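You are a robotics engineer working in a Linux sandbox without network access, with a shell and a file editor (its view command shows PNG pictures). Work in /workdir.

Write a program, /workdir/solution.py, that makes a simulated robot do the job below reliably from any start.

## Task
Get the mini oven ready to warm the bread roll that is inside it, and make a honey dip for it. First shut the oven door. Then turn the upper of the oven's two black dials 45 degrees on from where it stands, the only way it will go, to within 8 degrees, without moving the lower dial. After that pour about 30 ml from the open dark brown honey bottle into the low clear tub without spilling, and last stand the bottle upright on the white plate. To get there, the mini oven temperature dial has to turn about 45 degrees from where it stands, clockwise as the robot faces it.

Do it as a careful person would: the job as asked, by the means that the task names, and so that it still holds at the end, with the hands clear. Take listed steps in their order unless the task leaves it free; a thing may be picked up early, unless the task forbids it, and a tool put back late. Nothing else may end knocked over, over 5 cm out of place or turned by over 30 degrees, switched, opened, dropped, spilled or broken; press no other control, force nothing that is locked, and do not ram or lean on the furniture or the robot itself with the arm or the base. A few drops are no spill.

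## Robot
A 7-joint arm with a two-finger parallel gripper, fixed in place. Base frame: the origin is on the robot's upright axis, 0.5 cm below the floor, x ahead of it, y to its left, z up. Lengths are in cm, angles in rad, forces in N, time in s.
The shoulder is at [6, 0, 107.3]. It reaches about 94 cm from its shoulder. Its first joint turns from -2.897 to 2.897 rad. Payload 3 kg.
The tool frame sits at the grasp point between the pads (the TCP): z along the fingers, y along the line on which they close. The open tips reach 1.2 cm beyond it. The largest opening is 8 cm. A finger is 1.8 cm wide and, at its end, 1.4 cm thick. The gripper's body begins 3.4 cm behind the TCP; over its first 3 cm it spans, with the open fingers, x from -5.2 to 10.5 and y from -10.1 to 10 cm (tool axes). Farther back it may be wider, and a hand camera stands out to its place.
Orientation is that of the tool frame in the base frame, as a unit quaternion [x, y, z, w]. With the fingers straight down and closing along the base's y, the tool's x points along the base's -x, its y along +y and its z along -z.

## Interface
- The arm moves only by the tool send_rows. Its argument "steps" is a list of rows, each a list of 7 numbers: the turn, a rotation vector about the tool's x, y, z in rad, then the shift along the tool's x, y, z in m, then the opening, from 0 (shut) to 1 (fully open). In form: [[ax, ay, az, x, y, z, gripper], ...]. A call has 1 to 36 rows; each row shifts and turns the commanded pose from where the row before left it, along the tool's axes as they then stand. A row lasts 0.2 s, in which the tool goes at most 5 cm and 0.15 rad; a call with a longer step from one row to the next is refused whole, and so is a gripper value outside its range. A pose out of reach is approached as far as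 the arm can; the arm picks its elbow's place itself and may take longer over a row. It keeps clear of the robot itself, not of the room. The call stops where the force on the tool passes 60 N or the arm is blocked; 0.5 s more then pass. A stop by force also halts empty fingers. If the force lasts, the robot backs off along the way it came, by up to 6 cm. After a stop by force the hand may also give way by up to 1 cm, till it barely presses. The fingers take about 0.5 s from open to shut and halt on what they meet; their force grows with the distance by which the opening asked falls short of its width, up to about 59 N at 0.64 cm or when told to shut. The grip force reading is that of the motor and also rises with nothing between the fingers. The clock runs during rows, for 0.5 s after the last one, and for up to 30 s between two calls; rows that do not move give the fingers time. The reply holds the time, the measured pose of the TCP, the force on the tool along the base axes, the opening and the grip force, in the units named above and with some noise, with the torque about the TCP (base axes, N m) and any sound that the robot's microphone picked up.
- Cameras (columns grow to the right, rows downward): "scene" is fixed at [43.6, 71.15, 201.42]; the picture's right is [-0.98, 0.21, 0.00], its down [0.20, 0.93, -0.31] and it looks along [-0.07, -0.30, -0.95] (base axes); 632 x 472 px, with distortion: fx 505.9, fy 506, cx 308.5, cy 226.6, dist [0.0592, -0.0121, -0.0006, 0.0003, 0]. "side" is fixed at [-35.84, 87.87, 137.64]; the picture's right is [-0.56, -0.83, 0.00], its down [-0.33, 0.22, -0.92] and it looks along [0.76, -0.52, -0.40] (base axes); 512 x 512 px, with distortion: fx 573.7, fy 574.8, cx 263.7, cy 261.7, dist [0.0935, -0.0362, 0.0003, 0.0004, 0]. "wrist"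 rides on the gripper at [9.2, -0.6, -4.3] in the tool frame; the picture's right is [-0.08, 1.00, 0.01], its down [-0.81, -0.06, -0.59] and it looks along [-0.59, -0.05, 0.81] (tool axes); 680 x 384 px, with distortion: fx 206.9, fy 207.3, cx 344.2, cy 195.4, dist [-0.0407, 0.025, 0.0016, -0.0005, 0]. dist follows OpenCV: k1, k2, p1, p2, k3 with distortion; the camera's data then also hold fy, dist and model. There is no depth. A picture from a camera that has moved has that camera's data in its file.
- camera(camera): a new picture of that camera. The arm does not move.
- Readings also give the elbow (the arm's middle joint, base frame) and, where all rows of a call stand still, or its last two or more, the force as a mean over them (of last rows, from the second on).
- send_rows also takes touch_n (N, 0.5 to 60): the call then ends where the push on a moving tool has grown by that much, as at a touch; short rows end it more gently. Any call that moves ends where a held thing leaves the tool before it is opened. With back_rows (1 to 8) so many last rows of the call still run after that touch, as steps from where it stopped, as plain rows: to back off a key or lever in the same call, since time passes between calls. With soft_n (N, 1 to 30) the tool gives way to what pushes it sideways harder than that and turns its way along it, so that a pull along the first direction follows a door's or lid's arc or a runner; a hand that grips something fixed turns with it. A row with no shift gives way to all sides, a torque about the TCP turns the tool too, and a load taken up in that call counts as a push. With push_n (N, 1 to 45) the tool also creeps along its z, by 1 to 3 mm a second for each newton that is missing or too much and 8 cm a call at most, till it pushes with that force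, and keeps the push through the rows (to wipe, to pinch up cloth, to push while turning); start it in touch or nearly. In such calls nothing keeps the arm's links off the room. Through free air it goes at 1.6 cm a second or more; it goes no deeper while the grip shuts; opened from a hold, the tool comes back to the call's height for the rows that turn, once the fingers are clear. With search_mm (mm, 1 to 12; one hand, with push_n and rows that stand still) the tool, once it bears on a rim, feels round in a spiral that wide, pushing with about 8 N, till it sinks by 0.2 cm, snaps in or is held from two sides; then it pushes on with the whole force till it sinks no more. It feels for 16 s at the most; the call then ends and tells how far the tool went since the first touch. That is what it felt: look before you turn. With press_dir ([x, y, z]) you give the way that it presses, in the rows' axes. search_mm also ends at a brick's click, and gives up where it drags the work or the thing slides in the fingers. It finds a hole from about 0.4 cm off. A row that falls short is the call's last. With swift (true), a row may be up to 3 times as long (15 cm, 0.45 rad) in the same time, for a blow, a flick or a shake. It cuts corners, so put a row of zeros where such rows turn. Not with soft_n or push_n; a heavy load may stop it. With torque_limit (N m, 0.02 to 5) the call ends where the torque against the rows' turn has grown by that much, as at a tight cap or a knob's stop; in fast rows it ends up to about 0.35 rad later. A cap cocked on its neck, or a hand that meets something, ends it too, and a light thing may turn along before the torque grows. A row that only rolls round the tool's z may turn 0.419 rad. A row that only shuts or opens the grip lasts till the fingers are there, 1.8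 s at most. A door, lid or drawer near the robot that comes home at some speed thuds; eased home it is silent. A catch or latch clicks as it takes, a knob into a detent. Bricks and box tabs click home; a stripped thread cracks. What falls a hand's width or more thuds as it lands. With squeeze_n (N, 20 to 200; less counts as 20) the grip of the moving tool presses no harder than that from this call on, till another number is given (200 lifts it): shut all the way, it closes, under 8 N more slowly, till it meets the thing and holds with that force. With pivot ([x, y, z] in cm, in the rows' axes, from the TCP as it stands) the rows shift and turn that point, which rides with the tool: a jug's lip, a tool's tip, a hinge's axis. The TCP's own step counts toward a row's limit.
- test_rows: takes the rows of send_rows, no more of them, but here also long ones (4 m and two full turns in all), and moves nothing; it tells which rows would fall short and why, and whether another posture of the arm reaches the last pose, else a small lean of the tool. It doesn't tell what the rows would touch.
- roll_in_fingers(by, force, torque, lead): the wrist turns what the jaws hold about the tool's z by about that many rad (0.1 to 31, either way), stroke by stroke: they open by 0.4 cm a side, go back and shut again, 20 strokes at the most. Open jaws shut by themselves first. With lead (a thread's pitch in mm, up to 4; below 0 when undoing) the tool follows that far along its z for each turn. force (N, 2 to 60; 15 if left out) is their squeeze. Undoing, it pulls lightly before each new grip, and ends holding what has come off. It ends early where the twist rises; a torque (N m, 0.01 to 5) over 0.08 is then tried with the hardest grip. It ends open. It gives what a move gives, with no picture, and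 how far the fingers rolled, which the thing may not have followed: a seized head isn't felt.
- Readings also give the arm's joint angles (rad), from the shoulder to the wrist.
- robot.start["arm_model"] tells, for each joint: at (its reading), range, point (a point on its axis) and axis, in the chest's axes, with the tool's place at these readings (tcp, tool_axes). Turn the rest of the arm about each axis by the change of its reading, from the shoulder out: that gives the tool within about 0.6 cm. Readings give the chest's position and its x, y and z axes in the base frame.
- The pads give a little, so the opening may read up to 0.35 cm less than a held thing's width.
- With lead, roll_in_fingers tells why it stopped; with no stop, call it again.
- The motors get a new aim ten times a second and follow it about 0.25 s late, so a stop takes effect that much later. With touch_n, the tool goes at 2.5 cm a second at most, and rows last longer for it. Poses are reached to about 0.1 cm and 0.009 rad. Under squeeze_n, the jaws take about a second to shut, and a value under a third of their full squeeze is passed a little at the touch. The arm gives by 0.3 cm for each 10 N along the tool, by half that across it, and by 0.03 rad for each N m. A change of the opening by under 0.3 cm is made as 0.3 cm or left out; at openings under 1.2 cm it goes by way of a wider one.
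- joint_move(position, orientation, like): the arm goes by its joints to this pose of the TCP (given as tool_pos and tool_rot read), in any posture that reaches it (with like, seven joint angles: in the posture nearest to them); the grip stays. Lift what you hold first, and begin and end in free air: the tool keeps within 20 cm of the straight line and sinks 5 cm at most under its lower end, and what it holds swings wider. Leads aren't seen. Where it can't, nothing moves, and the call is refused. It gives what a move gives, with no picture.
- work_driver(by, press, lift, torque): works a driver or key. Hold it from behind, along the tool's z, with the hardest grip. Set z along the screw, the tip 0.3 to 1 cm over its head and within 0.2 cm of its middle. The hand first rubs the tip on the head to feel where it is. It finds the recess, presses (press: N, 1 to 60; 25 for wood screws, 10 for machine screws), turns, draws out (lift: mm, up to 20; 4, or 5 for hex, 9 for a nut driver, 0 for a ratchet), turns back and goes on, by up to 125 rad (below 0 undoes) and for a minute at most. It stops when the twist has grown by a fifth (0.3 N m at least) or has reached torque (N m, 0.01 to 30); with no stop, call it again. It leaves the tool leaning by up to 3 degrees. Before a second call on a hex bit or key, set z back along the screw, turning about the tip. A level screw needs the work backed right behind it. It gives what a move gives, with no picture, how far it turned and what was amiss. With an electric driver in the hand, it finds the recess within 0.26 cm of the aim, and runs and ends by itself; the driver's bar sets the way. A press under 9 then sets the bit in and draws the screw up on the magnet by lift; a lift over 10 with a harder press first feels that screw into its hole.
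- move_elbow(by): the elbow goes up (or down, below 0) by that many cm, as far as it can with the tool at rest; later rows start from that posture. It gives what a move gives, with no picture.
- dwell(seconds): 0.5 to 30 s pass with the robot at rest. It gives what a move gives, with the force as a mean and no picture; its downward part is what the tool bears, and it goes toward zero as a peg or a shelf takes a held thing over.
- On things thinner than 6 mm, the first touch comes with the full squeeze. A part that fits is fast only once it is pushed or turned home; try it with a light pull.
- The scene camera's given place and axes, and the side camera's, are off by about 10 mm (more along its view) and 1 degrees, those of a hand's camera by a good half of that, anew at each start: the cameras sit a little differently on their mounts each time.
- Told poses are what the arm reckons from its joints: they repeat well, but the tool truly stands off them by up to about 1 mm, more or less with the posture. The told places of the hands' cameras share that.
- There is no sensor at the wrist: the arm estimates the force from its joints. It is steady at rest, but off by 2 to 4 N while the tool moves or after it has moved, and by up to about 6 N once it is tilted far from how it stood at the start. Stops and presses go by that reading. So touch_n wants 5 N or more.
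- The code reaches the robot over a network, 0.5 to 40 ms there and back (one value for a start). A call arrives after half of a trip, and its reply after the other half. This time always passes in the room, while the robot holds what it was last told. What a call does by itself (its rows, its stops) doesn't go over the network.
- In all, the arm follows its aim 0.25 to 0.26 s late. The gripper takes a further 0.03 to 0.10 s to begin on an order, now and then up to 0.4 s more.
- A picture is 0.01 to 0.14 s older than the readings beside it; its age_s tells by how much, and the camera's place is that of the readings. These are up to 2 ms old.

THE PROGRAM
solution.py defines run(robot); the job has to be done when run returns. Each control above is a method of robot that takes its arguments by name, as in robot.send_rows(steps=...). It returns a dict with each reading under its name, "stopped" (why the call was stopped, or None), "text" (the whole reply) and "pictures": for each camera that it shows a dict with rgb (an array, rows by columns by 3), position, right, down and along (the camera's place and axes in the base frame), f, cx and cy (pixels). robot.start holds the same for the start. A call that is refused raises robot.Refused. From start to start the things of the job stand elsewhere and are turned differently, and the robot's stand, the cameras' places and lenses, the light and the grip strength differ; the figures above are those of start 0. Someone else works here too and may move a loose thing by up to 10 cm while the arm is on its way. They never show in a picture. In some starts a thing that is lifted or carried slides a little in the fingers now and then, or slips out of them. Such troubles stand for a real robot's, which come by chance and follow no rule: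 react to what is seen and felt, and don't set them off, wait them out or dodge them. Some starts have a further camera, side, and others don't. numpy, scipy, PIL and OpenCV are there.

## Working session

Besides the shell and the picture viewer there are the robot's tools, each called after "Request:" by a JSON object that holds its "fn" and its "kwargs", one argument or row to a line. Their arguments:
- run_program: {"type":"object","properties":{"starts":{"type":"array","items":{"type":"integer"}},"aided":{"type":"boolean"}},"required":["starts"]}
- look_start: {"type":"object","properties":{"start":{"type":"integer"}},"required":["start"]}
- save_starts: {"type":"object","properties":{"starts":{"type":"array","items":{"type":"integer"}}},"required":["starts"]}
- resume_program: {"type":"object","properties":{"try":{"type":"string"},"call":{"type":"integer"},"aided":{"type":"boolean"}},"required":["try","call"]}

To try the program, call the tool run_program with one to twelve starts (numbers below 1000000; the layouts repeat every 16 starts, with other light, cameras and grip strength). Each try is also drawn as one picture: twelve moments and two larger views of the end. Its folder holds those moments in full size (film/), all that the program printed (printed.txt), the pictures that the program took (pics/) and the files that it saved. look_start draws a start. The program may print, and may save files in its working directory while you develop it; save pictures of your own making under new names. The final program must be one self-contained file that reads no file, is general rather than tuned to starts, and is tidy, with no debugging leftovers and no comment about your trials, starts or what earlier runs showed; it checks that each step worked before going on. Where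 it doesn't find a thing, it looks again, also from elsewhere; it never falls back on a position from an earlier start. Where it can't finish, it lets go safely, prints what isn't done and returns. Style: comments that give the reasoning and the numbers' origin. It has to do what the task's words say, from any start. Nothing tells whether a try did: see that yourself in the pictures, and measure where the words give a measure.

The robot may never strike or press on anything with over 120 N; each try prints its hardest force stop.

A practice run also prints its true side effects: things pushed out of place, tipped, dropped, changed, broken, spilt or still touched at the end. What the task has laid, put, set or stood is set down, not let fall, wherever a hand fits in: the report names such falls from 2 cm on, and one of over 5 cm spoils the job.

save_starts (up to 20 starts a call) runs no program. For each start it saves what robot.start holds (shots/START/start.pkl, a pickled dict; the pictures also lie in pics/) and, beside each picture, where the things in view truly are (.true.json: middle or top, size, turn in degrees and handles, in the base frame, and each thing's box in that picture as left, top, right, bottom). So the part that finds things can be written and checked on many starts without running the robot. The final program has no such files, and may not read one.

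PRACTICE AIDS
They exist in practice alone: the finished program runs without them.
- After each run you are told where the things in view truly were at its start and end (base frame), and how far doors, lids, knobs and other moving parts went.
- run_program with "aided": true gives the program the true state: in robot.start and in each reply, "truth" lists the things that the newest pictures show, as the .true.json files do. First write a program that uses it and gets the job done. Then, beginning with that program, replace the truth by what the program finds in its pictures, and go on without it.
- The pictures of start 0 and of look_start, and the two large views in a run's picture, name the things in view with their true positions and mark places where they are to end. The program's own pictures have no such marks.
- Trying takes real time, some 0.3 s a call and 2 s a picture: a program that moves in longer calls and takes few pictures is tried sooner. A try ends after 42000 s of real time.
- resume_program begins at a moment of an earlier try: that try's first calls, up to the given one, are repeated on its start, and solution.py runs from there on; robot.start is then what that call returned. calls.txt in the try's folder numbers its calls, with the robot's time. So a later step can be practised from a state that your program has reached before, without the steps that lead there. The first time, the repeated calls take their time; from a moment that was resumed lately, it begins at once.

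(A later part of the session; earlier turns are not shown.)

```bash
cd /workdir && cat src/a_arm.py src/b_plan.py
```

```text
import itertools
from contextlib import suppress
from dataclasses import dataclass, field, replace

import cv2
import numpy as np
from scipy import ndimage
from scipy.optimize import minimize
from scipy.spatial.transform import Rotation

UP = np.array([0.0, 0.0, 1.0])


class Trouble(Exception):
    """A step can't be done, or its check says that it didn't work."""


class Slipped(Trouble):
    """The bottle has left the fingers."""


# ---------------------------------------------------------------- poses

def unit(v):
    v = np.asarray(v, float)
    return v / np.linalg.norm(v, axis=-1, keepdims=True)


def level(v):
    """The horizontal part of a vector."""
    return np.asarray(v, float) * (1, 1, 0)


def rot(vec):
    return cv2.Rodrigues(np.asarray(vec, float))[0]


def rotvec(R):
    return Rotation.from_matrix(R).as_rotvec()


def pose(R, p):
    T = np.eye(4)
    T[:3, :3], T[:3, 3] = R, p
    return T


def inv(T):
    return pose(T[:3, :3].T, -T[:3, :3].T @ T[:3, 3])


def apply(T, points):
    return np.asarray(points, float) @ T[:3, :3].T + T[:3, 3]


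def shifted(T, by):
    return pose(T[:3, :3], T[:3, 3] + by)


def backed(T, by):
    """The pose drawn back along the fingers."""
    return shifted(T, -by * T[:3, 2])


def turned(T, vec, about):
    R = rot(vec)
    return pose(R @ T[:3, :3], about + R @ (T[:3, 3] - about))


def aim(z, x):
    """Axes with the given z, and with x as near to the given one as can be."""
    z = unit(z)
    x = unit(np.asarray(x, float) - np.dot(x, z) * z)
    return np.column_stack([x, np.cross(z, x), z])


def facing(yaw, pitch):
    """Tool axes in the oven's frame: camera on top, fingers toward the oven,
    then swung left by yaw and dipped by pitch (degrees)."""
    return rot(UP * np.radians(yaw)) @ rot([-np.radians(pitch), 0, 0]) @ aim([0, 1, 0], UP)


# ---------------------------------------------------------------- the arm

class Kinematics:
    """The arm's joint model, worked for many postures at once."""

    def __init__(self, start):
        model = start["arm_model"]
        chest = pose(np.array(start["chest axes"]).T, start["chest position"])
        self.zero = np.array(model["at"])
        self.low, self.high = np.array(model["range"]).T
        self.points = apply(chest, model["point"])
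        self.axes = unit(np.array(model["axis"]) @ chest[:3, :3].T)
        x, _, z = model["tool_axes"]
        self.tool = pose(chest[:3, :3] @ aim(z, x), apply(chest, model["tcp"]))
        self.shoulder = self.points[1]

    def forward(self, q):
        """Tool axes, TCP, and a point and an axis for each joint."""
        q = np.atleast_2d(q)
        R, t = np.tile(np.eye(3), (len(q), 1, 1)), np.zeros((len(q), 3))
        points, axes = np.empty((2, len(q), 7, 3))
        for j in range(7):
            points[:, j], axes[:, j] = R @ self.points[j] + t, R @ self.axes[j]
            K = np.cross(np.eye(3), self.axes[j])
            a = (q[:, j] - self.zero[j])[:, None, None]
            R = R @ (np.eye(3) + np.sin(a) * K + (1 - np.cos(a)) * (K @ K))
            t = points[:, j] - R @ self.points[j]
        return R @ self.tool[:3, :3], R @ self.tool[:3, 3] + t, points, axes

    def solve(self, q, R_goal, p_goal, rounds):
        """Least joint motion toward the goal, which is how the arm follows rows.
        Gives the postures and what is still missing (1 = 1 rad or 30 cm)."""
        for done in range(rounds + 1):
            R, p, points, axes = self.forward(q)
            miss = np.hstack([(p_goal - p) / 30, rotvec(R_goal @ R.transpose(0, 2, 1))])
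            if done == rounds:
                return q, np.linalg.norm(miss, axis=1)
            Jt = np.concatenate([np.cross(axes, p[:, None] - points) / 30, axes], 2)
            damped = Jt.transpose(0, 2, 1) @ Jt + 1e-3 * np.eye(6)
            step = (Jt @ np.linalg.solve(damped, miss[..., None]))[..., 0]
            step *= np.minimum(1, 0.5 / (np.abs(step).max(1, keepdims=True) + 1e-9))
            q = np.clip(q + step, self.low, self.high)

    def margin(self, q):
        return np.minimum(q - self.low, self.high - q).min(-1)


class Arm:
    """Moves the tool through poses given in the base frame."""

    def __init__(self, robot):
        self.robot = robot
        self.kin = Kinematics(robot.start)
        self.reply = robot.start
        self.opening = 1.0

    @property
    def tool(self):
        return pose(Rotation.from_quat(self.reply["tool_rot"]).as_matrix(), self.reply["tool_pos"])

    @property
    def joints(self):
        return np.array(self.reply["joint angles"])

    @property
    def width(self):
        return self.reply["width"]

    def rows(self, poses, step, turn):
        rows, at = [], self.tool
        for goal in poses:
            spin, shift = rotvec(at[:3, :3].T @ goal[:3, :3]), goal[:3, 3] - at[:3, 3]
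            n = int(max(np.linalg.norm(shift) / step, np.linalg.norm(spin) / turn)) + 1
            for k in range(n):
                axes = at[:3, :3] @ rot(spin * k / n)
                rows.append((spin / n).tolist() + (axes.T @ shift / n / 100).tolist() + [self.opening])
            at = goal
        return rows

    def try_move(self, *poses, step=3.0, turn=0.1, **options):
        """Straight through the poses, at most step cm and turn rad a row. False if stopped."""
        rows = self.rows(poses, step, turn)
        for k in range(0, len(rows), 36):
            self.reply = self.robot.send_rows(steps=rows[k:k + 36], **options)
            if self.reply["stopped"]:
                return False
        return True

    def move(self, *poses, **options):
        """A move through free air: it has to arrive."""
        if not self.try_move(*poses, **options):
            raise Trouble(f"the arm was stopped on its way ({self.reply['stopped']})")
        miss = inv(self.tool) @ poses[-1]
        if np.linalg.norm(miss[:3, 3]) > 1.0 or np.linalg.norm(rotvec(miss[:3, :3])) > 0.06:
            raise Trouble("the arm fell short of a pose")

    def swing(self, goal, posture):
        self.reply = self.robot.joint_move(
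            position=goal[:3, 3].tolist(), like=posture.tolist(),
            orientation=Rotation.from_matrix(goal[:3, :3]).as_quat().tolist())
        if self.reply["stopped"]:
            raise Trouble(f"the arm was stopped on its way ({self.reply['stopped']})")

    def jaws(self, width, squeeze=200):
        self.opening = width / 8
        self.reply = self.robot.send_rows(steps=[[0] * 6 + [self.opening]] * 3, squeeze_n=squeeze)

    def rest(self, seconds):
        self.reply = self.robot.dwell(seconds=seconds)


# ---------------------------------------------------------------- shapes

# The things' shapes, measured in pictures. All of them are multiplied by one scale,
# which is found anew from the oven's size. The oven's frame has its origin on the
# door's hinge, x to the right along the hinge, y into the oven and z up.
OVEN_LOW, OVEN_HIGH = (-21.0, -0.2, -2.2), (21.9, 30.5, 23.5)
DOOR_LOW, DOOR_HIGH = (-21.6, -0.6, 0), (13.9, 0.8, 23.4)
COUNTER_FRONT = -17.5
BAR, BAR_RADIUS, BAR_HALF = np.array([-4.2, -4.35, 21.55]), 0.6, 12.2   # handle of the shut door
DIAL, LOWER_DIAL = np.array([18.2, -0.35, 17.1]), np.array([18.2, -0.35, 7.2])
DIAL_RADIUS, DIAL_DRUM, DIAL_FIN = 1.5, 1.1, 2.55   # drum and fin stand out this far
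BOTTLE_HEIGHT, BODY_RADIUS, NECK_RADIUS = 17.7, 3.8, 1.55
TUB_HEIGHT, TUB_RADIUS, TUB_RIM, TUB_FLOOR = 6.0, 5.0, 4.85, 3.8
PLATE_HEIGHT, PLATE_RADIUS, PLATE_FLOOR = 2.0, 9.9, 0.55
TOASTER = np.array([8.1, 13.4, 19.1])   # half width, half length, height

# The hand as balls (x, y, z, radius in the tool frame): its body and the body's corners,
# the box under it, the camera on its stalk, and the wrist with its side grip.
HAND = np.array(
    [[0, y, -5.6, 2.2] for y in np.linspace(-8, 8, 9)]
    + [[0, y, -8.3, 2.6] for y in np.linspace(-7.8, 7.8, 5)]
    + [[x, y, -4.4, 1.0] for x in (-1, 1) for y in (-9, -3, 0, 3, 9)]
    + [[-3.9, y, z, 1.6] for y in (-1, 1) for z in (-6.2, -8.4)]
    + [[9.2, 0, -5.5, 2.0], [6.5, 0, -7.0, 1.0], [4.5, 0, -8.2, 1.0]])
WRIST = np.array([[0, 0, -12.5, 4.5], [-4.6, -4.6, -12.3, 2.8], [0, 0, -17, 4.6], [0, 0, -22, 5.0]])
NOTHING = np.empty((0, 4))


def finger_balls(width):
    return np.array([[0, side * (width / 2 + y), z, r]
                     for side in (-1, 1) for y, z, r in ((0.5, 0.2, 1.1), (1.3, -2.0, 1.4))])


def bottle_balls(held, scale):
    """The bottle as balls; held is the pose of its foot in the tool frame."""
    balls = np.array([[0, 0, z, r] for z, r in ((3.9, 3.9), (7, 3.8), (10.5, 4.0), (14.2, 3.3), (16.8, 1.8))]
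                     + [[2.6 * np.cos(a), 2.6 * np.sin(a), 1.1, 1.4] for a in np.arange(6) * np.pi / 3]) * scale
    return np.column_stack([apply(held, balls[:, :3]), balls[:, 3]])


def link_balls(points, axes):
    """Centres and radii of balls over the upper arm, elbow, forearm and wrist joint."""
    shoulder, elbow, wrist = points[:, 1], points[:, 3], points[:, 4]
    upper, hinge, fore, side = (axes[:, j] for j in (2, 3, 4, 5))
    centres = [shoulder + 19 * upper, shoulder + 26 * upper, elbow + 5.5 * hinge, elbow - 5.5 * hinge,
               wrist - 32 * fore, wrist - 24 * fore, wrist - 16 * fore + 5 * side,
               wrist - 9 * fore + 9 * side, wrist + 7.5 * side, wrist]
    return np.stack(centres, 1), np.array([6, 6, 5.8, 5.8, 6, 6, 4, 3.5, 5.3, 5.3])


def arm_balls(kin, q, load):
    """For each posture, the centres of all the balls; their radii; the joints' axes."""
    R, p, points, axes = kin.forward(q)
    links, link_radii = link_balls(points, axes)
    riding = np.vstack([WRIST, HAND, load])
    centres = np.concatenate([links, p[:, None] + riding[:, :3] @ R.transpose(0, 2, 1)], 1)
    return centres, np.r_[link_radii, riding[:, 3]], axes


def in_sight(centres, radii, eye, points):
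    """For each posture, which of the points its balls leave in view. Balls right at the eye
    are the camera itself, and those right at a point are the thing that is looked at."""
    along = (centres - eye) @ unit(points - eye).T
    aside = ((centres - eye) ** 2).sum(-1)[..., None] - along ** 2
    between = (along > 4) & (along < np.linalg.norm(points - eye, axis=1) - 2.5)
    return ~(between & (aside < radii[:, None] ** 2)).any(1)


def box_gap(p, low, high):
    out = np.maximum(np.asarray(low) - p, p - high)
    return np.linalg.norm(np.maximum(out, 0), axis=-1) + np.minimum(out.max(-1), 0)


def rounded_box_gap(p, low, high, radius):
    return box_gap(p, np.add(low, radius), np.subtract(high, radius)) - radius


def can_gap(p, foot, radius, height):
    flat = np.stack([np.hypot(p[..., 0] - foot[0], p[..., 1] - foot[1]), p[..., 2] - foot[2]], -1)
    return box_gap(flat, (-radius, 0), (radius, height))


def door_turn(degrees):
    """Takes points of the shut door to where they are at that opening."""
    return rot([np.radians(degrees), 0, 0])


@dataclass
class Kitchen:
    """What is known of the workplace. Loose things are given by the middle of their foot."""
    hinge: np.ndarray = None
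    yaw: float = 0.0
    scale: float = 1.0
    door: float = 0.0               # degrees open
    bottle: np.ndarray = None
    tub: np.ndarray = None
    plate: np.ndarray = None
    toaster: np.ndarray = None
    toaster_size: np.ndarray = (1, 1, 1)
    wrist: np.ndarray = (0,) * 6    # how each camera sits off its told pose: turn and shift
    scene: np.ndarray = (0,) * 6

    @property
    def oven(self):
        return pose(rot(UP * self.yaw), self.hinge)

    def at(self, points):
        """From the oven's frame at scale 1 to the base frame."""
        return apply(self.oven, np.asarray(points, float) * self.scale)

    def local(self, points):
        return apply(inv(self.oven), points) / self.scale

    def axes(self, yaw, pitch):
        return self.oven[:3, :3] @ facing(yaw, pitch)

    @property
    def step(self):
        """Where the toaster's counter begins, which may be the higher one: half way to its lever."""
        return (OVEN_HIGH[0] + self.local(self.toaster)[0]) / 2

    def hides(self, eye, points):
        """Which of the points lie behind the oven, the toaster or the bottle, seen from the eye."""
        p = self.local(points + np.geomspace(1, 25, 12)[:, None, None] * unit(eye - points))
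        gap = box_gap(p, np.add(OVEN_LOW, (0, 1, 0)), OVEN_HIGH)
        if self.toaster is not None:
            gap = np.minimum(gap, box_gap((p - self.local(self.toaster)) / self.toaster_size, (-7.5, -12, 0), (7.5, 12, 18)))
        if self.bottle is not None:
            gap = np.minimum(gap, can_gap(p, self.local(self.bottle), BODY_RADIUS, 12))
        return (gap < -0.4).any(0)

    def gap(self, points, ignore=(), door=None):
        """Distance from each point to the nearest thing."""
        p = self.local(points)
        on_door = p @ door_turn(self.door if door is None else door)
        dial = np.array([DIAL_RADIUS, DIAL_FIN, DIAL_RADIUS])
        bar = np.array([BAR_HALF, BAR_RADIUS, BAR_RADIUS])
        parts = [("oven", box_gap, p, OVEN_LOW, OVEN_HIGH),
                 ("oven", box_gap, p, LOWER_DIAL - dial, LOWER_DIAL + dial),
                 ("dial", box_gap, p, DIAL - dial, DIAL + dial),
                 ("door", box_gap, on_door, DOOR_LOW, DOOR_HIGH),
                 ("door", box_gap, on_door, BAR - bar, BAR + bar),
                 ("counter", box_gap, p, (-28, COUNTER_FRONT, -99), (300, 99, -12))]
        if self.toaster is None:
            # Till the things on the counter are found, all the room over it counts as taken.
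            parts += [("others", box_gap, p, (-28, COUNTER_FRONT, -99), (300, 99, OVEN_HIGH[2]))]
        else:
            toaster, tub, plate = self.local([self.toaster, self.tub, self.plate])
            x, y, z = TOASTER * self.toaster_size
            top, on_toaster = tub[2], p - toaster
            parts += [("counter", box_gap, p, (-28, COUNTER_FRONT, -99), (self.step + 1, 99, OVEN_LOW[2])),
                      ("counter", box_gap, p, (self.step, COUNTER_FRONT, -99), (300, 99, top)),
                      ("toaster", rounded_box_gap, on_toaster, (-x, -y, -3), (x, y, z), 3),
                      ("toaster", box_gap, on_toaster, (-2.5, -y - 3.4, 0), (4, 0, 0.82 * z)),    # lever and knob
                      # Other people's things stand along the back and beyond the plate: keep out of there.
                      ("others", box_gap, p, (toaster[0], max(plate[1] + PLATE_RADIUS, 10), top), (300, 99, top + 30)),
                      ("others", box_gap, p, (plate[0] + PLATE_RADIUS, COUNTER_FRONT, top), (300, 99, top + 5)),
                      ("others", box_gap, p, (plate[0] + 25, COUNTER_FRONT, top), (300, 99, top + 30)),
                      ("plate", can_gap, p, plate, PLATE_RADIUS, PLATE_HEIGHT),
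                      ("tub", can_gap, p, tub, TUB_RADIUS, TUB_HEIGHT)]
        if self.bottle is not None:
            parts += [("bottle", can_gap, p, self.local(self.bottle), *size)
                      for size in ((BODY_RADIUS, 12.8), (3.3, 15.4), (NECK_RADIUS, BOTTLE_HEIGHT))]
        return self.scale * np.min([shape(*args) for name, shape, *args in parts if name not in ignore], 0)

    def ground(self, points):
        """The spots of the counters or the plate that lie under the points."""
        p = self.local(points)
        plate = self.local(self.plate)
        p[..., 2] = np.select([np.linalg.norm(level(p - plate), axis=-1) < PLATE_RADIUS, p[..., 0] > self.step],
                              [plate[2] + PLATE_FLOOR, plate[2]], OVEN_LOW[2])
        return self.at(p)


# ---------------------------------------------------------------- planning

@dataclass
class Way:
    """One way of doing a stage: the poses that the tool passes through."""
    poses: list
    cost: float = 0.0
    detail: object = None


@dataclass
class Leg:
    """What holds on the stretch up to a pose: the balls that ride on the hand,
    the things that may be touched, the door's opening if it has changed by then,
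    and the points that the scene camera should see at the end of it."""
    load: np.ndarray = field(default_factory=lambda: finger_balls(8))
    ignore: tuple = ()
    door: float = None
    watched: np.ndarray = None


class Planner:
    """Picks, among ways of doing a step, one that the joints allow and that leaves most room."""
    LEAST = np.array([0.5, 1.0, 0.04])     # to the kitchen (cm), to the robot itself (cm), to a joint's end (rad)
    BAREST = np.array([0.1, 0.5, 0.02])    # where nothing else goes; the balls are a little larger than the arm
    AMPLE = np.array([3.0, 4.0, 0.35])
    WEIGHT = np.array([3.0, 1.0, 1.0])

    def __init__(self, arm, kitchen):
        self.arm, self.kin, self.kitchen = arm, arm.kin, kitchen
        self.least = self.LEAST
        self.eye = np.array(arm.robot.start["pictures"]["scene"]["position"])

    def room(self, q, leg):
        """For each posture, the three kinds of room in the order of LEAST."""
        balls, radii, axes = arm_balls(self.kin, q, leg.load)
        kitchen = self.kitchen.gap(balls, leg.ignore, leg.door) - radii
        # The robot's own stand: its top plate, its mast and the head on the mast.
        stand = np.min([box_gap(balls, (-18, -12, 0), (18, 22, 74)), can_gap(balls, (-14, 18, 74), 3, 90),
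                        can_gap(balls, (-14, 18, 151), 10, 30)], 0) - radii
        outer, hand, fore = slice(6, None), slice(10 + len(WRIST), None), slice(5, 9)
        column = np.min([can_gap(balls[:, outer], self.kin.shoulder - 34 * UP, 7.5, 34)]
                        + [np.linalg.norm(balls[:, outer] - self.kin.shoulder - side * axes[:, 1:2], axis=-1) - 6.5
                           for side in (-7, 7)], 0) - radii[outer]
        forearm = (np.linalg.norm(balls[:, fore, None] - balls[:, None, hand], axis=-1)
                   - radii[fore, None] - radii[hand])
        own = np.min([stand.min(1), column.min(1), forearm.min((1, 2))], 0)
        return np.column_stack([kitchen.min(1), own, self.kin.margin(q)])

    def follow(self, q, poses, legs):
        """Runs each posture through its poses. Gives the last postures and a cost (inf if it fails)."""
        q, cost = q.copy(), np.zeros(len(q))
        for k, leg in enumerate(legs):
            R, p = self.kin.forward(q)[:2]
            spin, shift = rotvec(R.transpose(0, 2, 1) @ poses[:, k, :3, :3]), poses[:, k, :3, 3] - p
            count = np.ceil(np.maximum(np.linalg.norm(shift, axis=1) / 3, np.linalg.norm(spin, axis=1) / 0.16) + 1e-6)
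            least = np.tile(self.AMPLE, (len(q), 1))
            for i in itertools.count(1):
                now = np.flatnonzero(np.isfinite(cost) & (count >= i))
                if not len(now):
                    break
                part = i / count[now, None]
                R_goal = R[now] @ Rotation.from_rotvec(spin[now] * part).as_matrix()
                new, miss = self.kin.solve(q[now], R_goal, p[now] + shift[now] * part, 2)
                least[now] = np.minimum(least[now], self.room(new, leg))
                failed = (miss > 0.015) | (least[now] < self.least).any(1)
                cost[now] += np.where(failed, np.inf, 0.03 * np.linalg.norm(new - q[now], axis=1))
                q[now] = new
            cost += (1 - least / self.AMPLE) ** 3 @ self.WEIGHT
            if leg.watched is not None:
                seen = in_sight(*arm_balls(self.kin, q, leg.load)[:2], self.eye, leg.watched)
                cost += 40 * (1 - seen.mean(1)) ** 2
        return q, cost

    def entries(self, first, leg, tries):
        """Postures at the first poses to which the joints can swing straight and in free air."""
        here = self.arm.joints
        way = np.repeat(np.arange(len(first)), tries)
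        goal = first[way]
        # Guesses with the elbow up and the first joint roughly toward the goal.
        q = np.random.default_rng(0).uniform([-1, -0.8, -1, 1.5, -2.5, 0, -3.4], [1, 0.8, 1, 2.7, 2.5, 2, 1.8],
                                             (len(way), 7))
        q[:, 0] += np.arctan2(goal[:, 1, 3] - self.kin.shoulder[1], goal[:, 0, 3] - self.kin.shoulder[0])
        q[::tries] = here
        q, miss = self.kin.solve(q, goal[:, :3, :3], goal[:, :3, 3], 25)
        # A swing is quick and may stray from its line, so it is kept well off everything:
        # 2.5 cm at its end, and 5 cm half way. It also keeps inside joint_move's own limits
        # (20 cm aside, 5 cm down), so that the robot has no cause to take another way.
        end = np.array([2.5, 2.0, 0])
        start = np.minimum(self.room(here, leg)[0] - 0.3, end)
        good = (miss < 0.003) & (self.room(q, leg) >= np.maximum(end, self.LEAST)).all(1)
        way, q, origin = way[good], q[good], self.arm.tool[:3, 3]
        for part in np.linspace(0, 1, 30)[1:-1]:
            if len(q):
                between = here + part * (q - here)
                line, gone = first[way, :3, 3] - origin + 1e-6, self.kin.forward(between)[1] - origin
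                need = start + part * (end - start) + (2.5 * np.sin(np.pi * part) ** 2, 0, 0)
                good = ((self.room(between, leg) >= need).all(1) & (gone[:, 2] > np.minimum(line[:, 2], 0) - 4)
                        & (np.linalg.norm(np.cross(gone, unit(line)), axis=1) < 18))
                way, q = way[good], q[good]
        # What stands behind the robot isn't looked at, so the upper arm shouldn't lean far back.
        return way, q, 0.1 * np.linalg.norm(q - here, axis=1) + 3 * np.maximum(-0.9 - q[:, 1], 0)

    def search(self, stages, swing):
        """Beam search through stages, each (ways, legs). With swing, the arm may take any posture
        at the first pose. Gives (cost, first posture, first stage's way) for the best few."""
        ways, legs = stages[0]
        if swing:
            first = np.array([w.poses[0] for w in ways])
            choice, q, cost = self.entries(first, legs[0], int(np.clip(500 // len(ways), 4, 40)))
        else:
            choice, q, cost = np.arange(len(ways)), np.tile(self.arm.joints, (len(ways), 1)), np.zeros(len(ways))
        origins, origin = [(posture, ways[k]) for posture, k in zip(q, choice)], np.arange(len(q))
        for n, (ways, legs) in enumerate(stages):
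            if not len(q):
                break
            if n:
                choice = np.tile(np.arange(len(ways)), len(q))
                q, cost, origin = (np.repeat(a, len(ways), 0) for a in (q, cost, origin))
            q, more = self.follow(q, np.array([w.poses for w in ways])[choice], legs)
            cost = cost + more + np.array([w.cost for w in ways])[choice]
            best = np.argsort(cost)[:min(20, np.isfinite(cost).sum())]
            q, cost, origin = q[best], cost[best], origin[best]
        return [(c, *origins[k]) for c, k in zip(cost, origin)]

    def enter(self, choices):
        """Swings the arm to the start of the best of several chains of stages, and gives its first way,
        or None. The robot may refuse a swing, or end it in another posture, for which the plan doesn't hold."""
        for _ in range(3):
            plans = [plan for stages in choices for plan in self.search(stages, True)]
            for _, posture, way in sorted(plans, key=lambda plan: plan[0]):
                with suppress(self.arm.robot.Refused):
                    self.arm.swing(way.poses[0], posture)
                    break
            else:
                break
            if np.abs(self.arm.joints - posture).max() < 0.3:
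                return way
        return None
```

```bash
cd /workdir && cat src/d_ways.py src/e_task.py
```

```text
# ---------------------------------------------------------------- ways of doing each stage

DIAL_OPENING = 5.0      # 1 cm a side round the dial
PARKING = np.array([0, -10, OVEN_LOW[2]])   # the spot that the open door has kept free
LANE = -11.5            # the line along the counter on which the bottle travels
HOVER = 2.2             # a low carry, with room for the bottle to slide down in the fingers
TILTS = (0, 20, 35, 50, 70)         # degrees, on the way to the tub
FIRST_TILT, LAST_TILT = 78, 105     # at which the bottle runs if over half full, and if all but empty


def view_stage(k, camera, target, distance, yaw, dip):
    """The hand camera looks at the target from about that distance and direction."""
    ways = []
    squint = np.degrees(np.arccos(camera[2, 2]))
    for swing, steeper, farther in itertools.product((0, -15, 15, -30, 30, -50, 50), (0, 12, 25), (0, 8)):
        R = k.axes(yaw + swing, dip + steeper - squint)
        place = target - R @ (camera[:3, 3] + (distance + farther) * camera[:3, 2])
        ways.append(Way([pose(R, place)], 0.015 * abs(swing) + 0.02 * steeper + 0.04 * farther))
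    return ways, [Leg()]


def door_stage(k):
    """The shut fingers go under the handle like a fork and carry it along its arc. They dip
    more and more, so that they end up pushing it, and the hand stays off the glass."""
    def under_bar(angle, yaw, pitch, along):
        R = k.axes(0, pitch) @ rot([np.radians(yaw), 0, 0])
        return pose(R, k.at(door_turn(angle) @ BAR + (along, 0, 0)) - R @ [0.9 + BAR_RADIUS, 0, -0.8])

    ways = []
    angles = np.linspace(k.door, 0, 15)
    inward = k.oven[:3, 1]
    for (yaw, along), pitch in itertools.product(((-8, -7), (0, 0), (0, 7), (12, 8), (22, 8)), (5, 15, 25)):
        arc = [under_bar(a, yaw, np.interp(a, (20, 88), (45, pitch)), along) for a in angles]
        below = shifted(arc[0], -2 * arc[0][:3, 0])
        out = shifted(below, -7 * inward)
        away = shifted(arc[-1], -6 * inward)
        ways.append(Way([shifted(out, 14 * UP), out, below, *arc, away, shifted(away, 8 * UP)],
                        0.02 * abs(yaw) + 0.01 * abs(pitch - 10) + 0.01 * abs(along), (yaw, along, pitch)))
    tips = finger_balls(0)
    return ways, [Leg(tips)] * 3 + [Leg(NOTHING, door=a) for a in angles] + [Leg(NOTHING, door=0)] * 2


def dial_stage(k, sweep):
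    """The pads take the dial's round drum, so the hand may come from any side and slant,
    as long as it closes across the dial's axis. It then turns about that axis."""
    axis, centre = k.oven[:3, 1], k.at(DIAL)
    ways = []
    for roll, slant in itertools.product(range(-180, 180, 15), range(-40, 41, 10)):
        # The nearest corner of the finger tips stays 0.3 cm off the drum's foot.
        stand_off = 1.2 * np.cos(np.radians(slant)) + 0.9 * abs(np.sin(np.radians(slant))) + 0.3
        grip = turned(pose(k.axes(0, slant), centre - stand_off * axis), axis * np.radians(roll), centre)
        end = turned(grip, axis * np.radians(sweep), centre)
        if grip[2, 2] < 0.01:
            ways.append(Way([shifted(backed(grip, 6), 6 * UP), backed(grip, 3), grip,
                             end, backed(end, 3), shifted(backed(end, 6), 6 * UP)], 0.005 * abs(slant), (roll, slant)))
    tips = finger_balls(DIAL_OPENING)
    return ways, [Leg(tips), Leg(tips, ("dial",))] + [Leg(NOTHING, ("dial",))] * 3 + [Leg(tips, ("dial",))]


@dataclass
class Grip:
    """A hold on the upright bottle, with the fingers closing level."""
    pitch: float
    opening: float = 7.0
    low: float = 15.3       # height on the bottle of the fingers' lowest corner
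    short: float = 0.0      # the TCP stops this far before the bottle's axis
    flipped: bool = False   # camera underneath
    width: float = 3.15     # what the shut jaws read

    def tool(self, k, foot, yaw):
        """The tool's pose when the bottle stands at foot."""
        corner = 1.2 * np.sin(np.radians(self.pitch)) + 0.9 * np.cos(np.radians(self.pitch))
        place = foot + (self.low * k.scale + corner) * UP - self.short * k.axes(yaw, 0)[:, 2]
        return pose(k.axes(yaw, self.pitch) @ rot([0, 0, np.pi * self.flipped]), place)

    def held(self, k):
        """The bottle's foot in the tool frame, with y ahead of the hand and z toward the mouth."""
        return inv(self.tool(k, k.bottle, 0)) @ pose(k.oven[:3, :3], k.bottle)


# The neck, just over its paper collar, is easy to take even in a corner, but honey would run
# over the fingers there. For pouring, the bottle is held by its waist, which leaves the open
# jaws 0.4 cm a side, with the palm as near to it.
NECK_GRIPS = (Grip(10), Grip(30), Grip(55),
              # Narrow ones, for the gap between the oven and the toaster.
              Grip(3, 4.4, short=0.5), Grip(70, 4.6, flipped=True), Grip(86, 4.6, flipped=True))
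WAIST_GRIP = Grip(3, 8.0, low=6.3, short=0.55, width=7.15)


def carry_height(k):
    """Of the bottle's foot: just over the tub."""
    return max(k.tub[2] + TUB_HEIGHT * k.scale, k.at(OVEN_LOW)[2]) + 2.5


def in_lane(k, x, height):
    """The bottle travels over the counter's front, where it clears the handle, dials and lever."""
    return level(k.at([x, LANE, 0])) + height * UP


def standing(k, held, foot, yaw):
    """The tool's pose with the held bottle upright and its foot there."""
    return pose(k.oven[:3, :3] @ rot(UP * np.radians(yaw)), foot) @ inv(held)


def pick_stage(k, grip, height):
    """Takes the bottle, and brings its foot out into the lane at the given height. It keeps off the
    step between the counters, and if it stands beside the oven, it leaves the oven's side as it rises."""
    x, y, _ = k.local(k.bottle)
    out_x = k.step - BODY_RADIUS - 2
    if y < OVEN_LOW[1] - BODY_RADIUS:
        out_x = min(x, out_x)
    lift = k.oven[:3, :3] @ (np.clip(out_x - x, -0.8, 0.8), 0.15 * (LANE - y), 1)
    held, ways = grip.held(k), []
    for yaw in range(-60, 91, 6):
        at = standing(k, held, k.bottle, yaw)
        out = [standing(k, held, in_lane(k, out_x, z), yaw) for z in (k.bottle[2] + HOVER, height)]
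        ways.append(Way([shifted(backed(at, 10), 10 * UP), backed(at, 5), at, shifted(at, lift), *out],
                        grip.short + 0.01 * abs(yaw), (grip, yaw)))
    tips, bottle = finger_balls(grip.opening), bottle_balls(held, k.scale)
    return ways, [Leg(tips)] * 2 + [Leg(tips, ("bottle",))] * 2 + [Leg(bottle, ("bottle",))] * 2


def tilted(k, held, yaw, side, height, tilt):
    """The tool's pose with the bottle tilted and its lip over the tub. The bottle tips sideways,
    onto a finger, so that its weight can't twist it in the jaws. The lip comes over the tub
    and down to the given height as the foot swings up. It stays a little off the middle, so that the
    honey reaches the far wall last and can be seen spreading till the end."""
    upright, toward = k.oven[:3, :3] @ rot(UP * np.radians(yaw)), np.array([side, 0.0, 0.0])
    R = upright @ rot(np.cross(UP, toward) * np.radians(tilt))
    carried = carry_height(k) - k.tub[2] + BOTTLE_HEIGHT * k.scale
    lip = (k.tub - upright @ (side * np.interp(tilt, (0, 50), (8, 0.3)), 0.8, 0)
           + UP * np.interp(tilt, (20, 50, 70), (carried, 20, height)))
    return pose(R, lip - R @ (NECK_RADIUS * toward + BOTTLE_HEIGHT * UP) * k.scale) @ inv(held)


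def pour_stage(k, held):
    """From the lane to the tub, through the whole tilt and back. The bottle blinds the hand's camera,
    so the side and the height are chosen such that the scene camera sees into the tub."""
    lane = standing(k, held, in_lane(k, OVEN_HIGH[0], carry_height(k)), -20)
    tilts = (*TILTS, 90, LAST_TILT, *TILTS[::-1])
    ways = [Way([lane] + [tilted(k, held, *way, tilt) for tilt in tilts] + [lane], 0.15 * (way[2] - 12), way)
            for way in itertools.product(range(-90, 46, 15), (-1, 1), (12, 14, 16, 18))]
    bottle, floor = bottle_balls(held, k.scale), around(k, k.tub, TUB_FLOOR, 0.5)
    floor = floor[np.linalg.norm(floor - k.tub, axis=1) < TUB_FLOOR]
    return ways, [Leg(bottle, ("bottle",), watched=floor if tilt == 90 else None) for tilt in (0, *tilts, 0)]


def place_stage(k, held, foot, height):
    """Carries the bottle along the lane and over a spot, lowers it onto it, and takes the hand away.
    It leaves the lane a little before the plate, so that it doesn't hide the plate from there."""
    stop, ways = min(k.local(foot)[0], k.local(k.plate)[0] - 12), []
    for yaw in range(-90, 91, 15):
        at = standing(k, held, foot, yaw)
        ways.append(Way([standing(k, held, in_lane(k, stop, height), yaw),
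                         shifted(at, (height - foot[2]) * UP), shifted(at, HOVER * UP), at,
                         backed(at, 5), shifted(backed(at, 8), 12 * UP)], 0, yaw))
    bottle = bottle_balls(held, k.scale)
    return ways, ([Leg(bottle, ("bottle",))] * 2 + [Leg(bottle, ("bottle", "plate"))]
                  + [Leg(finger_balls(8), ("bottle",))] * 3)


# ---------------------------------------------------------------- the job

DIAL_TURN = 45
HONEY, ENOUGH = 30, 28
# In the level bottle the honey's surface is about 60 square cm, with its middle 10 cm behind the lip.
# One degree more lifts that much over the lip.
ML_PER_DEGREE = 60 * 10 * np.radians(1)
TRIES = 5


class Job:
    def __init__(self, robot):
        self.robot, self.arm, self.k = robot, Arm(robot), Kitchen()
        self.planner = Planner(self.arm, self.k)
        told = robot.start["pictures"]["wrist"]
        self.camera = inv(self.arm.tool) @ pose(aim(told["along"], told["right"]), told["position"])
        self.held = None        # while the bottle is held: its foot in the tool frame
        self.parked = None      # where the hand stood it, as long as it is known to be there still
        self.poured = None      # ml, once the pouring has begun

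    # ------------------------------------------------------------ looking

    def picture(self, camera):
        load = NOTHING if self.held is None else bottle_balls(self.held, self.k.scale)
        return Picture(camera, self.robot.camera(camera=camera)["pictures"][camera], self.arm, load)

    def look(self):
        return [self.picture("wrist"), self.picture("scene")]

    def face(self, target, distance, yaw, dip):
        """Turns the hand's camera on the target. False if the arm can't get there."""
        return self.planner.enter([[view_stage(self.k, self.camera, target, distance, yaw, dip)]]) is not None

    def seek(self, finder, what, target, pictures=None):
        """Runs a finder on the pictures, or on new ones; if it fails, looks again from other sides."""
        views = ((35, 0, 55), (40, -35, 45), (40, 35, 45), (50, 0, 70))
        if not (finder(self.k, pictures or self.look())
                or any(self.face(target, *view) and finder(self.k, self.look()) for view in views)):
            raise Trouble(f"{what} isn't to be seen")

    def find_bottle(self):
        self.seek(find_bottle, "the upright honey bottle", self.k.bottle + 8 * UP)
        if self.parked is not None and np.linalg.norm(level(self.k.bottle - self.parked)) < 0.6:
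            self.k.bottle = self.parked     # the hand knows it better than the cameras
        else:
            self.parked = None

    def spot_oven(self):
        """If the arm may be what hides the oven, it draws in and turns aside, high over everything."""
        arm, shoulder = self.arm, self.arm.kin.shoulder
        for _ in range(4):
            if spot_oven(self.k, self.picture("scene"), shoulder):
                return
            drawn_in = pose(arm.tool[:3, :3], shoulder + 35 * unit(level(arm.tool[:3, 3] - shoulder)) + 28 * UP)
            arm.move(drawn_in, turned(drawn_in, -0.4 * UP, shoulder))
        raise Trouble("the oven isn't to be seen")

    def survey(self):
        """Finds all the things. Since their shapes and the fingers' places are known, views from
        several sides also tell how the cameras really sit, which takes the error from 1 cm to 0.2."""
        k = self.k
        self.arm.jaws(8)
        self.spot_oven()
        self.face(k.at([8, -5, 8]), 50, 0, 50)
        pictures, rough = self.look(), k.hinge
        find_fingers(k, pictures[:1])
        self.seek(find_oven, "the oven", k.at([8, -5, 8]), pictures[:1])
        k.scene = np.r_[0, 0, 0, (k.hinge - rough) @ pictures[1].told[:3, :3]]
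        for target, view in (([0, -5, 8], (38, -20, 42)), ([45, -3, 0], (42, 20, 52)), ([45, -3, 0], (42, -25, 50))):
            self.face(k.at(target), *view)
            pictures.append(self.picture("wrist"))
        free, outlines = dict(OVEN_FREEDOM, scale=0.03, **CAMERA_FREEDOM), [oven_with_door, finger_outline]
        fit(k, free, outlines, pictures, (8, 6, 4, 3))
        self.seek(find_plate, "the white plate", k.at([60, 0, 0]), pictures)
        self.seek(find_tub, "the tub", k.at([45, -5, 0]), pictures)
        self.seek(find_toaster, "the toaster, which the hand has to pass,", k.at([45, 5, 5]), pictures)
        self.seek(find_bottle, "the honey bottle", k.at([20, -5, 5]), pictures)
        self.face(k.tub, 30, -10, 55)
        pictures.append(self.picture("wrist"))
        fit(k, dict(free, plate=1, tub=1, bottle=1), outlines + [plate_outline, tub_outline, bottle_outline], pictures)
        k.bottle = k.ground(k.bottle)

    def approach(self, choices, what):
        """Swings to the start of the best of several chains of stages, and gives its first way. If there is
        none, it goes by a place high in front of the oven, and as the last resort makes do with less room."""
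        planner = self.planner
        for planner.least in (planner.LEAST, planner.LEAST, planner.BAREST):
            way = planner.enter(choices)
            if way:
                return way
            self.face(self.k.at([20, -5, 8]), 42, 0, 65)
        raise Trouble(f"the arm has no clear way to {what}")

    def onward(self, stage):
        """The best way of doing a stage from the arm's present posture, or None."""
        planner = self.planner
        for planner.least in (planner.LEAST, planner.BAREST):
            plans = planner.search([stage], False)
            if plans:
                return plans[0][2]
        return None

    # ------------------------------------------------------------ the oven

    def shut_door(self):
        arm, k = self.arm, self.k
        for _ in range(TRIES):
            arm.jaws(0)
            _, out, below, *arc, away, up = self.approach([[door_stage(k)]], "the oven door").poses
            arm.move(out, below)
            if arm.try_move(*arc, step=1.3):
                arm.try_move(shifted(arc[-1], k.oven[:3, 1]), step=0.3, touch_n=15)     # home, into its catch
                arm.move(away, up)
            else:
                arm.move(shifted(arm.tool, -7 * k.oven[:3, 1]))
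            arm.jaws(8)
            self.face(k.at([8, 0, 12]), 32, 0, 42)
            self.seek(find_door, "the oven door", k.at([0, -5, 10]))
            if k.door < 2:
                k.door = 0.0
                return
        raise Trouble("the door doesn't stay shut")

    def read_dial(self):
        for view in ((20, 0, 30), (17, -15, 25), (22, 15, 35)):
            if self.face(self.k.at(DIAL), *view):
                angle = dial_angle(self.k, self.picture("wrist"), DIAL)
                if angle is not None:
                    return angle
        raise Trouble("the dial's mark isn't to be seen")

    def turn_dial(self):
        """The bottle stands in the hand's way, and has to come out of its corner for pouring anyway,
        so it is first moved in front of the shut door."""
        arm, k = self.arm, self.k
        self.park()
        before, left = self.read_dial(), DIAL_TURN
        for _ in range(TRIES):
            arm.jaws(DIAL_OPENING)
            _, near, grip, end, *leave = self.approach([[dial_stage(k, left)]], "the dial").poses
            arm.move(near)
            arm.move(grip, step=0.5)
            arm.jaws(0, squeeze=30)
            if not (abs(arm.width - 2 * DIAL_RADIUS * k.scale) < 0.5 and arm.try_move(end, turn=0.05)):
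                leave = [backed(arm.tool, 3), shifted(backed(arm.tool, 6), 6 * UP)]
            arm.jaws(DIAL_OPENING)
            arm.move(*leave)
            arm.jaws(8)
            # The fin looks the same after half a turn. The reading is good to 2 degrees of the 8 allowed.
            left = (before + DIAL_TURN - self.read_dial() + 90) % 180 - 90
            if abs(left) < 6:
                return
        raise Trouble("the dial doesn't follow the hand")

    # ------------------------------------------------------------ the bottle

    def carry(self, *poses, **options):
        """A move with the bottle in the hand."""
        width = self.arm.width
        arrived = self.arm.try_move(*poses, **options)
        if "left the tool" in (self.arm.reply["stopped"] or "") or self.arm.width < width - 1:
            self.let_go()
            raise Slipped("the bottle keeps slipping out of the fingers")
        if not arrived:
            raise Trouble(f"the arm was stopped with the bottle ({self.arm.reply['stopped']})")

    def let_go(self):
        """Opens the hand and takes it away from the bottle, back before up."""
        arm = self.arm
        if self.held is not None:
            self.k.bottle, self.held = self.k.ground((arm.tool @ self.held)[:3, 3]), None
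        arm.jaws(8)
        arm.move(backed(arm.tool, 6), shifted(backed(arm.tool, 8), 8 * UP), step=1.5)

    def pick(self, grips, height, later):
        """Takes the bottle in one of the grips, such that the stage given by later can follow.
        False if the bottle was elsewhere than thought or the jaws didn't get it."""
        arm, k = self.arm, self.k
        planned = k.bottle
        way = self.approach([[pick_stage(k, grip, height), later(grip.held(k))] for grip in grips], "the bottle")
        (high, near, _, *lift), (grip, yaw) = way.poses, way.detail
        self.find_bottle()
        if np.linalg.norm(k.bottle - planned) > 0.6:
            return False
        arm.jaws(grip.opening)
        arm.move(near)
        at = grip.tool(k, k.bottle, yaw)
        if bottle_is_there(k, self.look()):
            # If the pads catch the collar the jaws stay too wide: then they try a little higher.
            for higher in (0, 0.35, 0.7):
                arm.move(shifted(at, higher * UP), step=0.5)
                arm.jaws(0, squeeze=20)
                if abs(arm.width - grip.width * k.scale) < 0.35:
                    arm.jaws(0)
                    self.held, self.parked = inv(arm.tool) @ at @ grip.held(k), None
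                    self.carry(*(shifted(T, higher * UP) for T in lift), step=1.5)
                    return True
                arm.jaws(grip.opening)
        arm.move(near, high, step=1.5)
        arm.jaws(8)
        self.parked = None
        self.find_bottle()
        return False

    def set_down(self, poses):
        """The bottle may have slid down in the fingers, so the last stretch goes by touch."""
        arm, k = self.arm, self.k
        *over, at, back, up = poses
        self.carry(*over, step=2)
        if arm.try_move(shifted(at, -1.5 * UP), step=0.15, touch_n=8):
            raise Trouble("the bottle found nothing to stand on")
        k.bottle, self.held = k.ground((arm.tool @ self.held)[:3, 3]), None
        arm.jaws(min(arm.width + 2, 8))
        arm.move(shifted(back, arm.tool[:3, 3] - at[:3, 3]), up, step=2)
        arm.jaws(8)

    def put_by_door(self, height):
        way = self.onward(place_stage(self.k, self.held, self.k.at(PARKING), height))
        if not way:
            raise Trouble("the arm has no clear way to set the bottle down")
        self.set_down(way.poses)

    def park(self):
        """Stands the bottle in front of the door. The jaws centre it as they do so, which gives
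        its place closely enough for the tight grip on its waist."""
        k = self.k
        for _ in range(2 * TRIES):
            self.find_bottle()
            if self.parked is not None:
                return
            spot = k.at(PARKING)
            height = spot[2] + HOVER if k.local(k.bottle)[0] < k.step else carry_height(k)
            with suppress(Slipped):
                if self.pick(NECK_GRIPS, height, lambda held: place_stage(k, held, spot, height)):
                    self.put_by_door(height)
                    self.parked = k.bottle
        raise Trouble("the bottle can't be got hold of")

    def check_counter(self):
        """The tub and the plate may have been moved since they were last seen."""
        k = self.k
        self.face(k.tub, 32, -25, 50)
        pictures = self.look()
        self.seek(find_plate, "the white plate", k.plate, pictures)
        self.seek(find_tub, "the tub", k.tub, pictures)

    def dose(self, way, heap):
        """Honey that is tilted slowly hangs back and then comes all at once. So the bottle nods: it tips
        briskly, a little farther each time, and tips back when the flow ends or the tub has enough.
        Once the honey runs well, the tilt also tells the amount, about as well as the heap does near the wall.
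        The mean of both is taken, so that a poor view can't lead far astray."""
        tilt, step, by_tilt, self.poured = FIRST_TILT, 0.0, 0.0, 0.0

        def tip(angle):
            self.carry(tilted(self.k, self.held, *way.detail, angle))

        def watch(seconds):
            self.arm.rest(seconds)
            return heap.measure(self.picture("scene"))

        while self.poured < ENOUGH and tilt < LAST_TILT:
            tip(tilt)
            growth = watch(1.5)
            # About half as much as came between two looks still comes after the order to tip back.
            while growth > 0.5 and heap.ml + growth / 2 < HONEY:
                growth = watch(0.5)
            tip(tilt - 10)
            if growth > 0.5:
                watch(0.5)
            by_tilt = heap.ml if by_tilt < 8 else by_tilt + step * ML_PER_DEGREE
            self.poured = max(heap.ml, (heap.ml + by_tilt) / 2)
            step = min(1.5, (HONEY - self.poured) / ML_PER_DEGREE)
            tilt += step

    def pour(self, wary):
        """Brings the bottle over the tub, pours, and takes it back to the lane. If wary, it doesn't pour
        unless the scene camera makes out the tub under the lip."""
        k = self.k
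        way = self.onward(pour_stage(k, self.held))
        if way:
            self.carry(*way.poses[:len(TILTS) + 1], step=2)
            picture, now = self.picture("scene"), replace(k, bottle=None)
            if not wary or find_tub(now, [picture]) and np.linalg.norm(now.tub - k.tub) < 1.2:
                self.dose(way, Heap(k, picture))
            self.carry(*way.poses[-len(TILTS) - 1:], step=1.5)

    def pour_honey(self):
        k, doubted = self.k, None
        for _ in range(2 * TRIES):
            self.check_counter()
            # The clear tub is faint from afar. If it was doubted and is there after all, the close look counts.
            wary = doubted is None or np.linalg.norm(k.tub - doubted) > 1
            self.face(k.bottle + 10 * UP, 30, 0, 50)
            self.park()
            with suppress(Slipped):
                if self.pick([WAIST_GRIP], carry_height(k), lambda held: pour_stage(k, held)):
                    self.pour(wary)
                    doubted = k.tub
                    self.put_by_door(carry_height(k))
            if self.poured is not None:
                if self.poured < ENOUGH:
                    raise Trouble(f"only {self.poured:.0f} ml of honey are to be seen in the tub")
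                return
        raise Trouble("the bottle can't be brought over the tub")

    def onto_plate(self, held):
        return place_stage(self.k, held, self.k.ground(self.k.plate), carry_height(self.k))

    def put_on_plate(self):
        """It looks twice on the way, and follows the plate if that has been moved. Where this grip
        can't follow, the bottle goes back, to be taken another way."""
        k = self.k
        for _ in range(TRIES):
            planned, way = k.plate, self.onward(self.onto_plate(self.held))
            if not way:
                break
            for stop in way.poses[:2]:
                self.carry(stop, step=2)
                if find_plate(k, self.look()) and np.linalg.norm(k.plate - planned) > 1:
                    break
            else:
                return self.set_down(way.poses[2:])
        return self.put_by_door(carry_height(k))

    def stand_on_plate(self):
        """A level hand can't get down onto the plate, so the bottle goes there by its neck."""
        k = self.k
        self.find_bottle()
        for _ in range(2 * TRIES):
            self.check_counter()
            with suppress(Slipped):
                if self.pick(NECK_GRIPS, carry_height(k), self.onto_plate):
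                    self.put_on_plate()
            self.face(k.bottle + 6 * UP, 35, -15, 50)
            self.seek(find_plate, "the white plate", k.plate)
            self.find_bottle()
            if np.linalg.norm(level(k.bottle - k.plate)) < 2.5:
                return
        raise Trouble("the bottle doesn't come to stand on the plate")

    def give_up(self):
        """Leaves the bottle standing, and the hand open and off what it was at."""
        with suppress(Trouble, self.robot.Refused):
            if self.held is not None:
                self.put_by_door(carry_height(self.k))
            self.arm.jaws(8)
            self.arm.try_move(backed(self.arm.tool, 4), touch_n=10)


def run(robot):
    job = Job(robot)
    steps = [("find the things", job.survey), ("shut the oven door", job.shut_door),
             ("turn the upper dial", job.turn_dial), ("pour the honey", job.pour_honey),
             ("stand the bottle on the plate", job.stand_on_plate)]
    for done, (_, step) in enumerate(steps):
        try:
            step()
        except (Trouble, robot.Refused) as trouble:
            job.give_up()
            print(f"Stopped: {trouble}. Not done: {', '.join(name for name, _ in steps[done:])}.")
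            return
```

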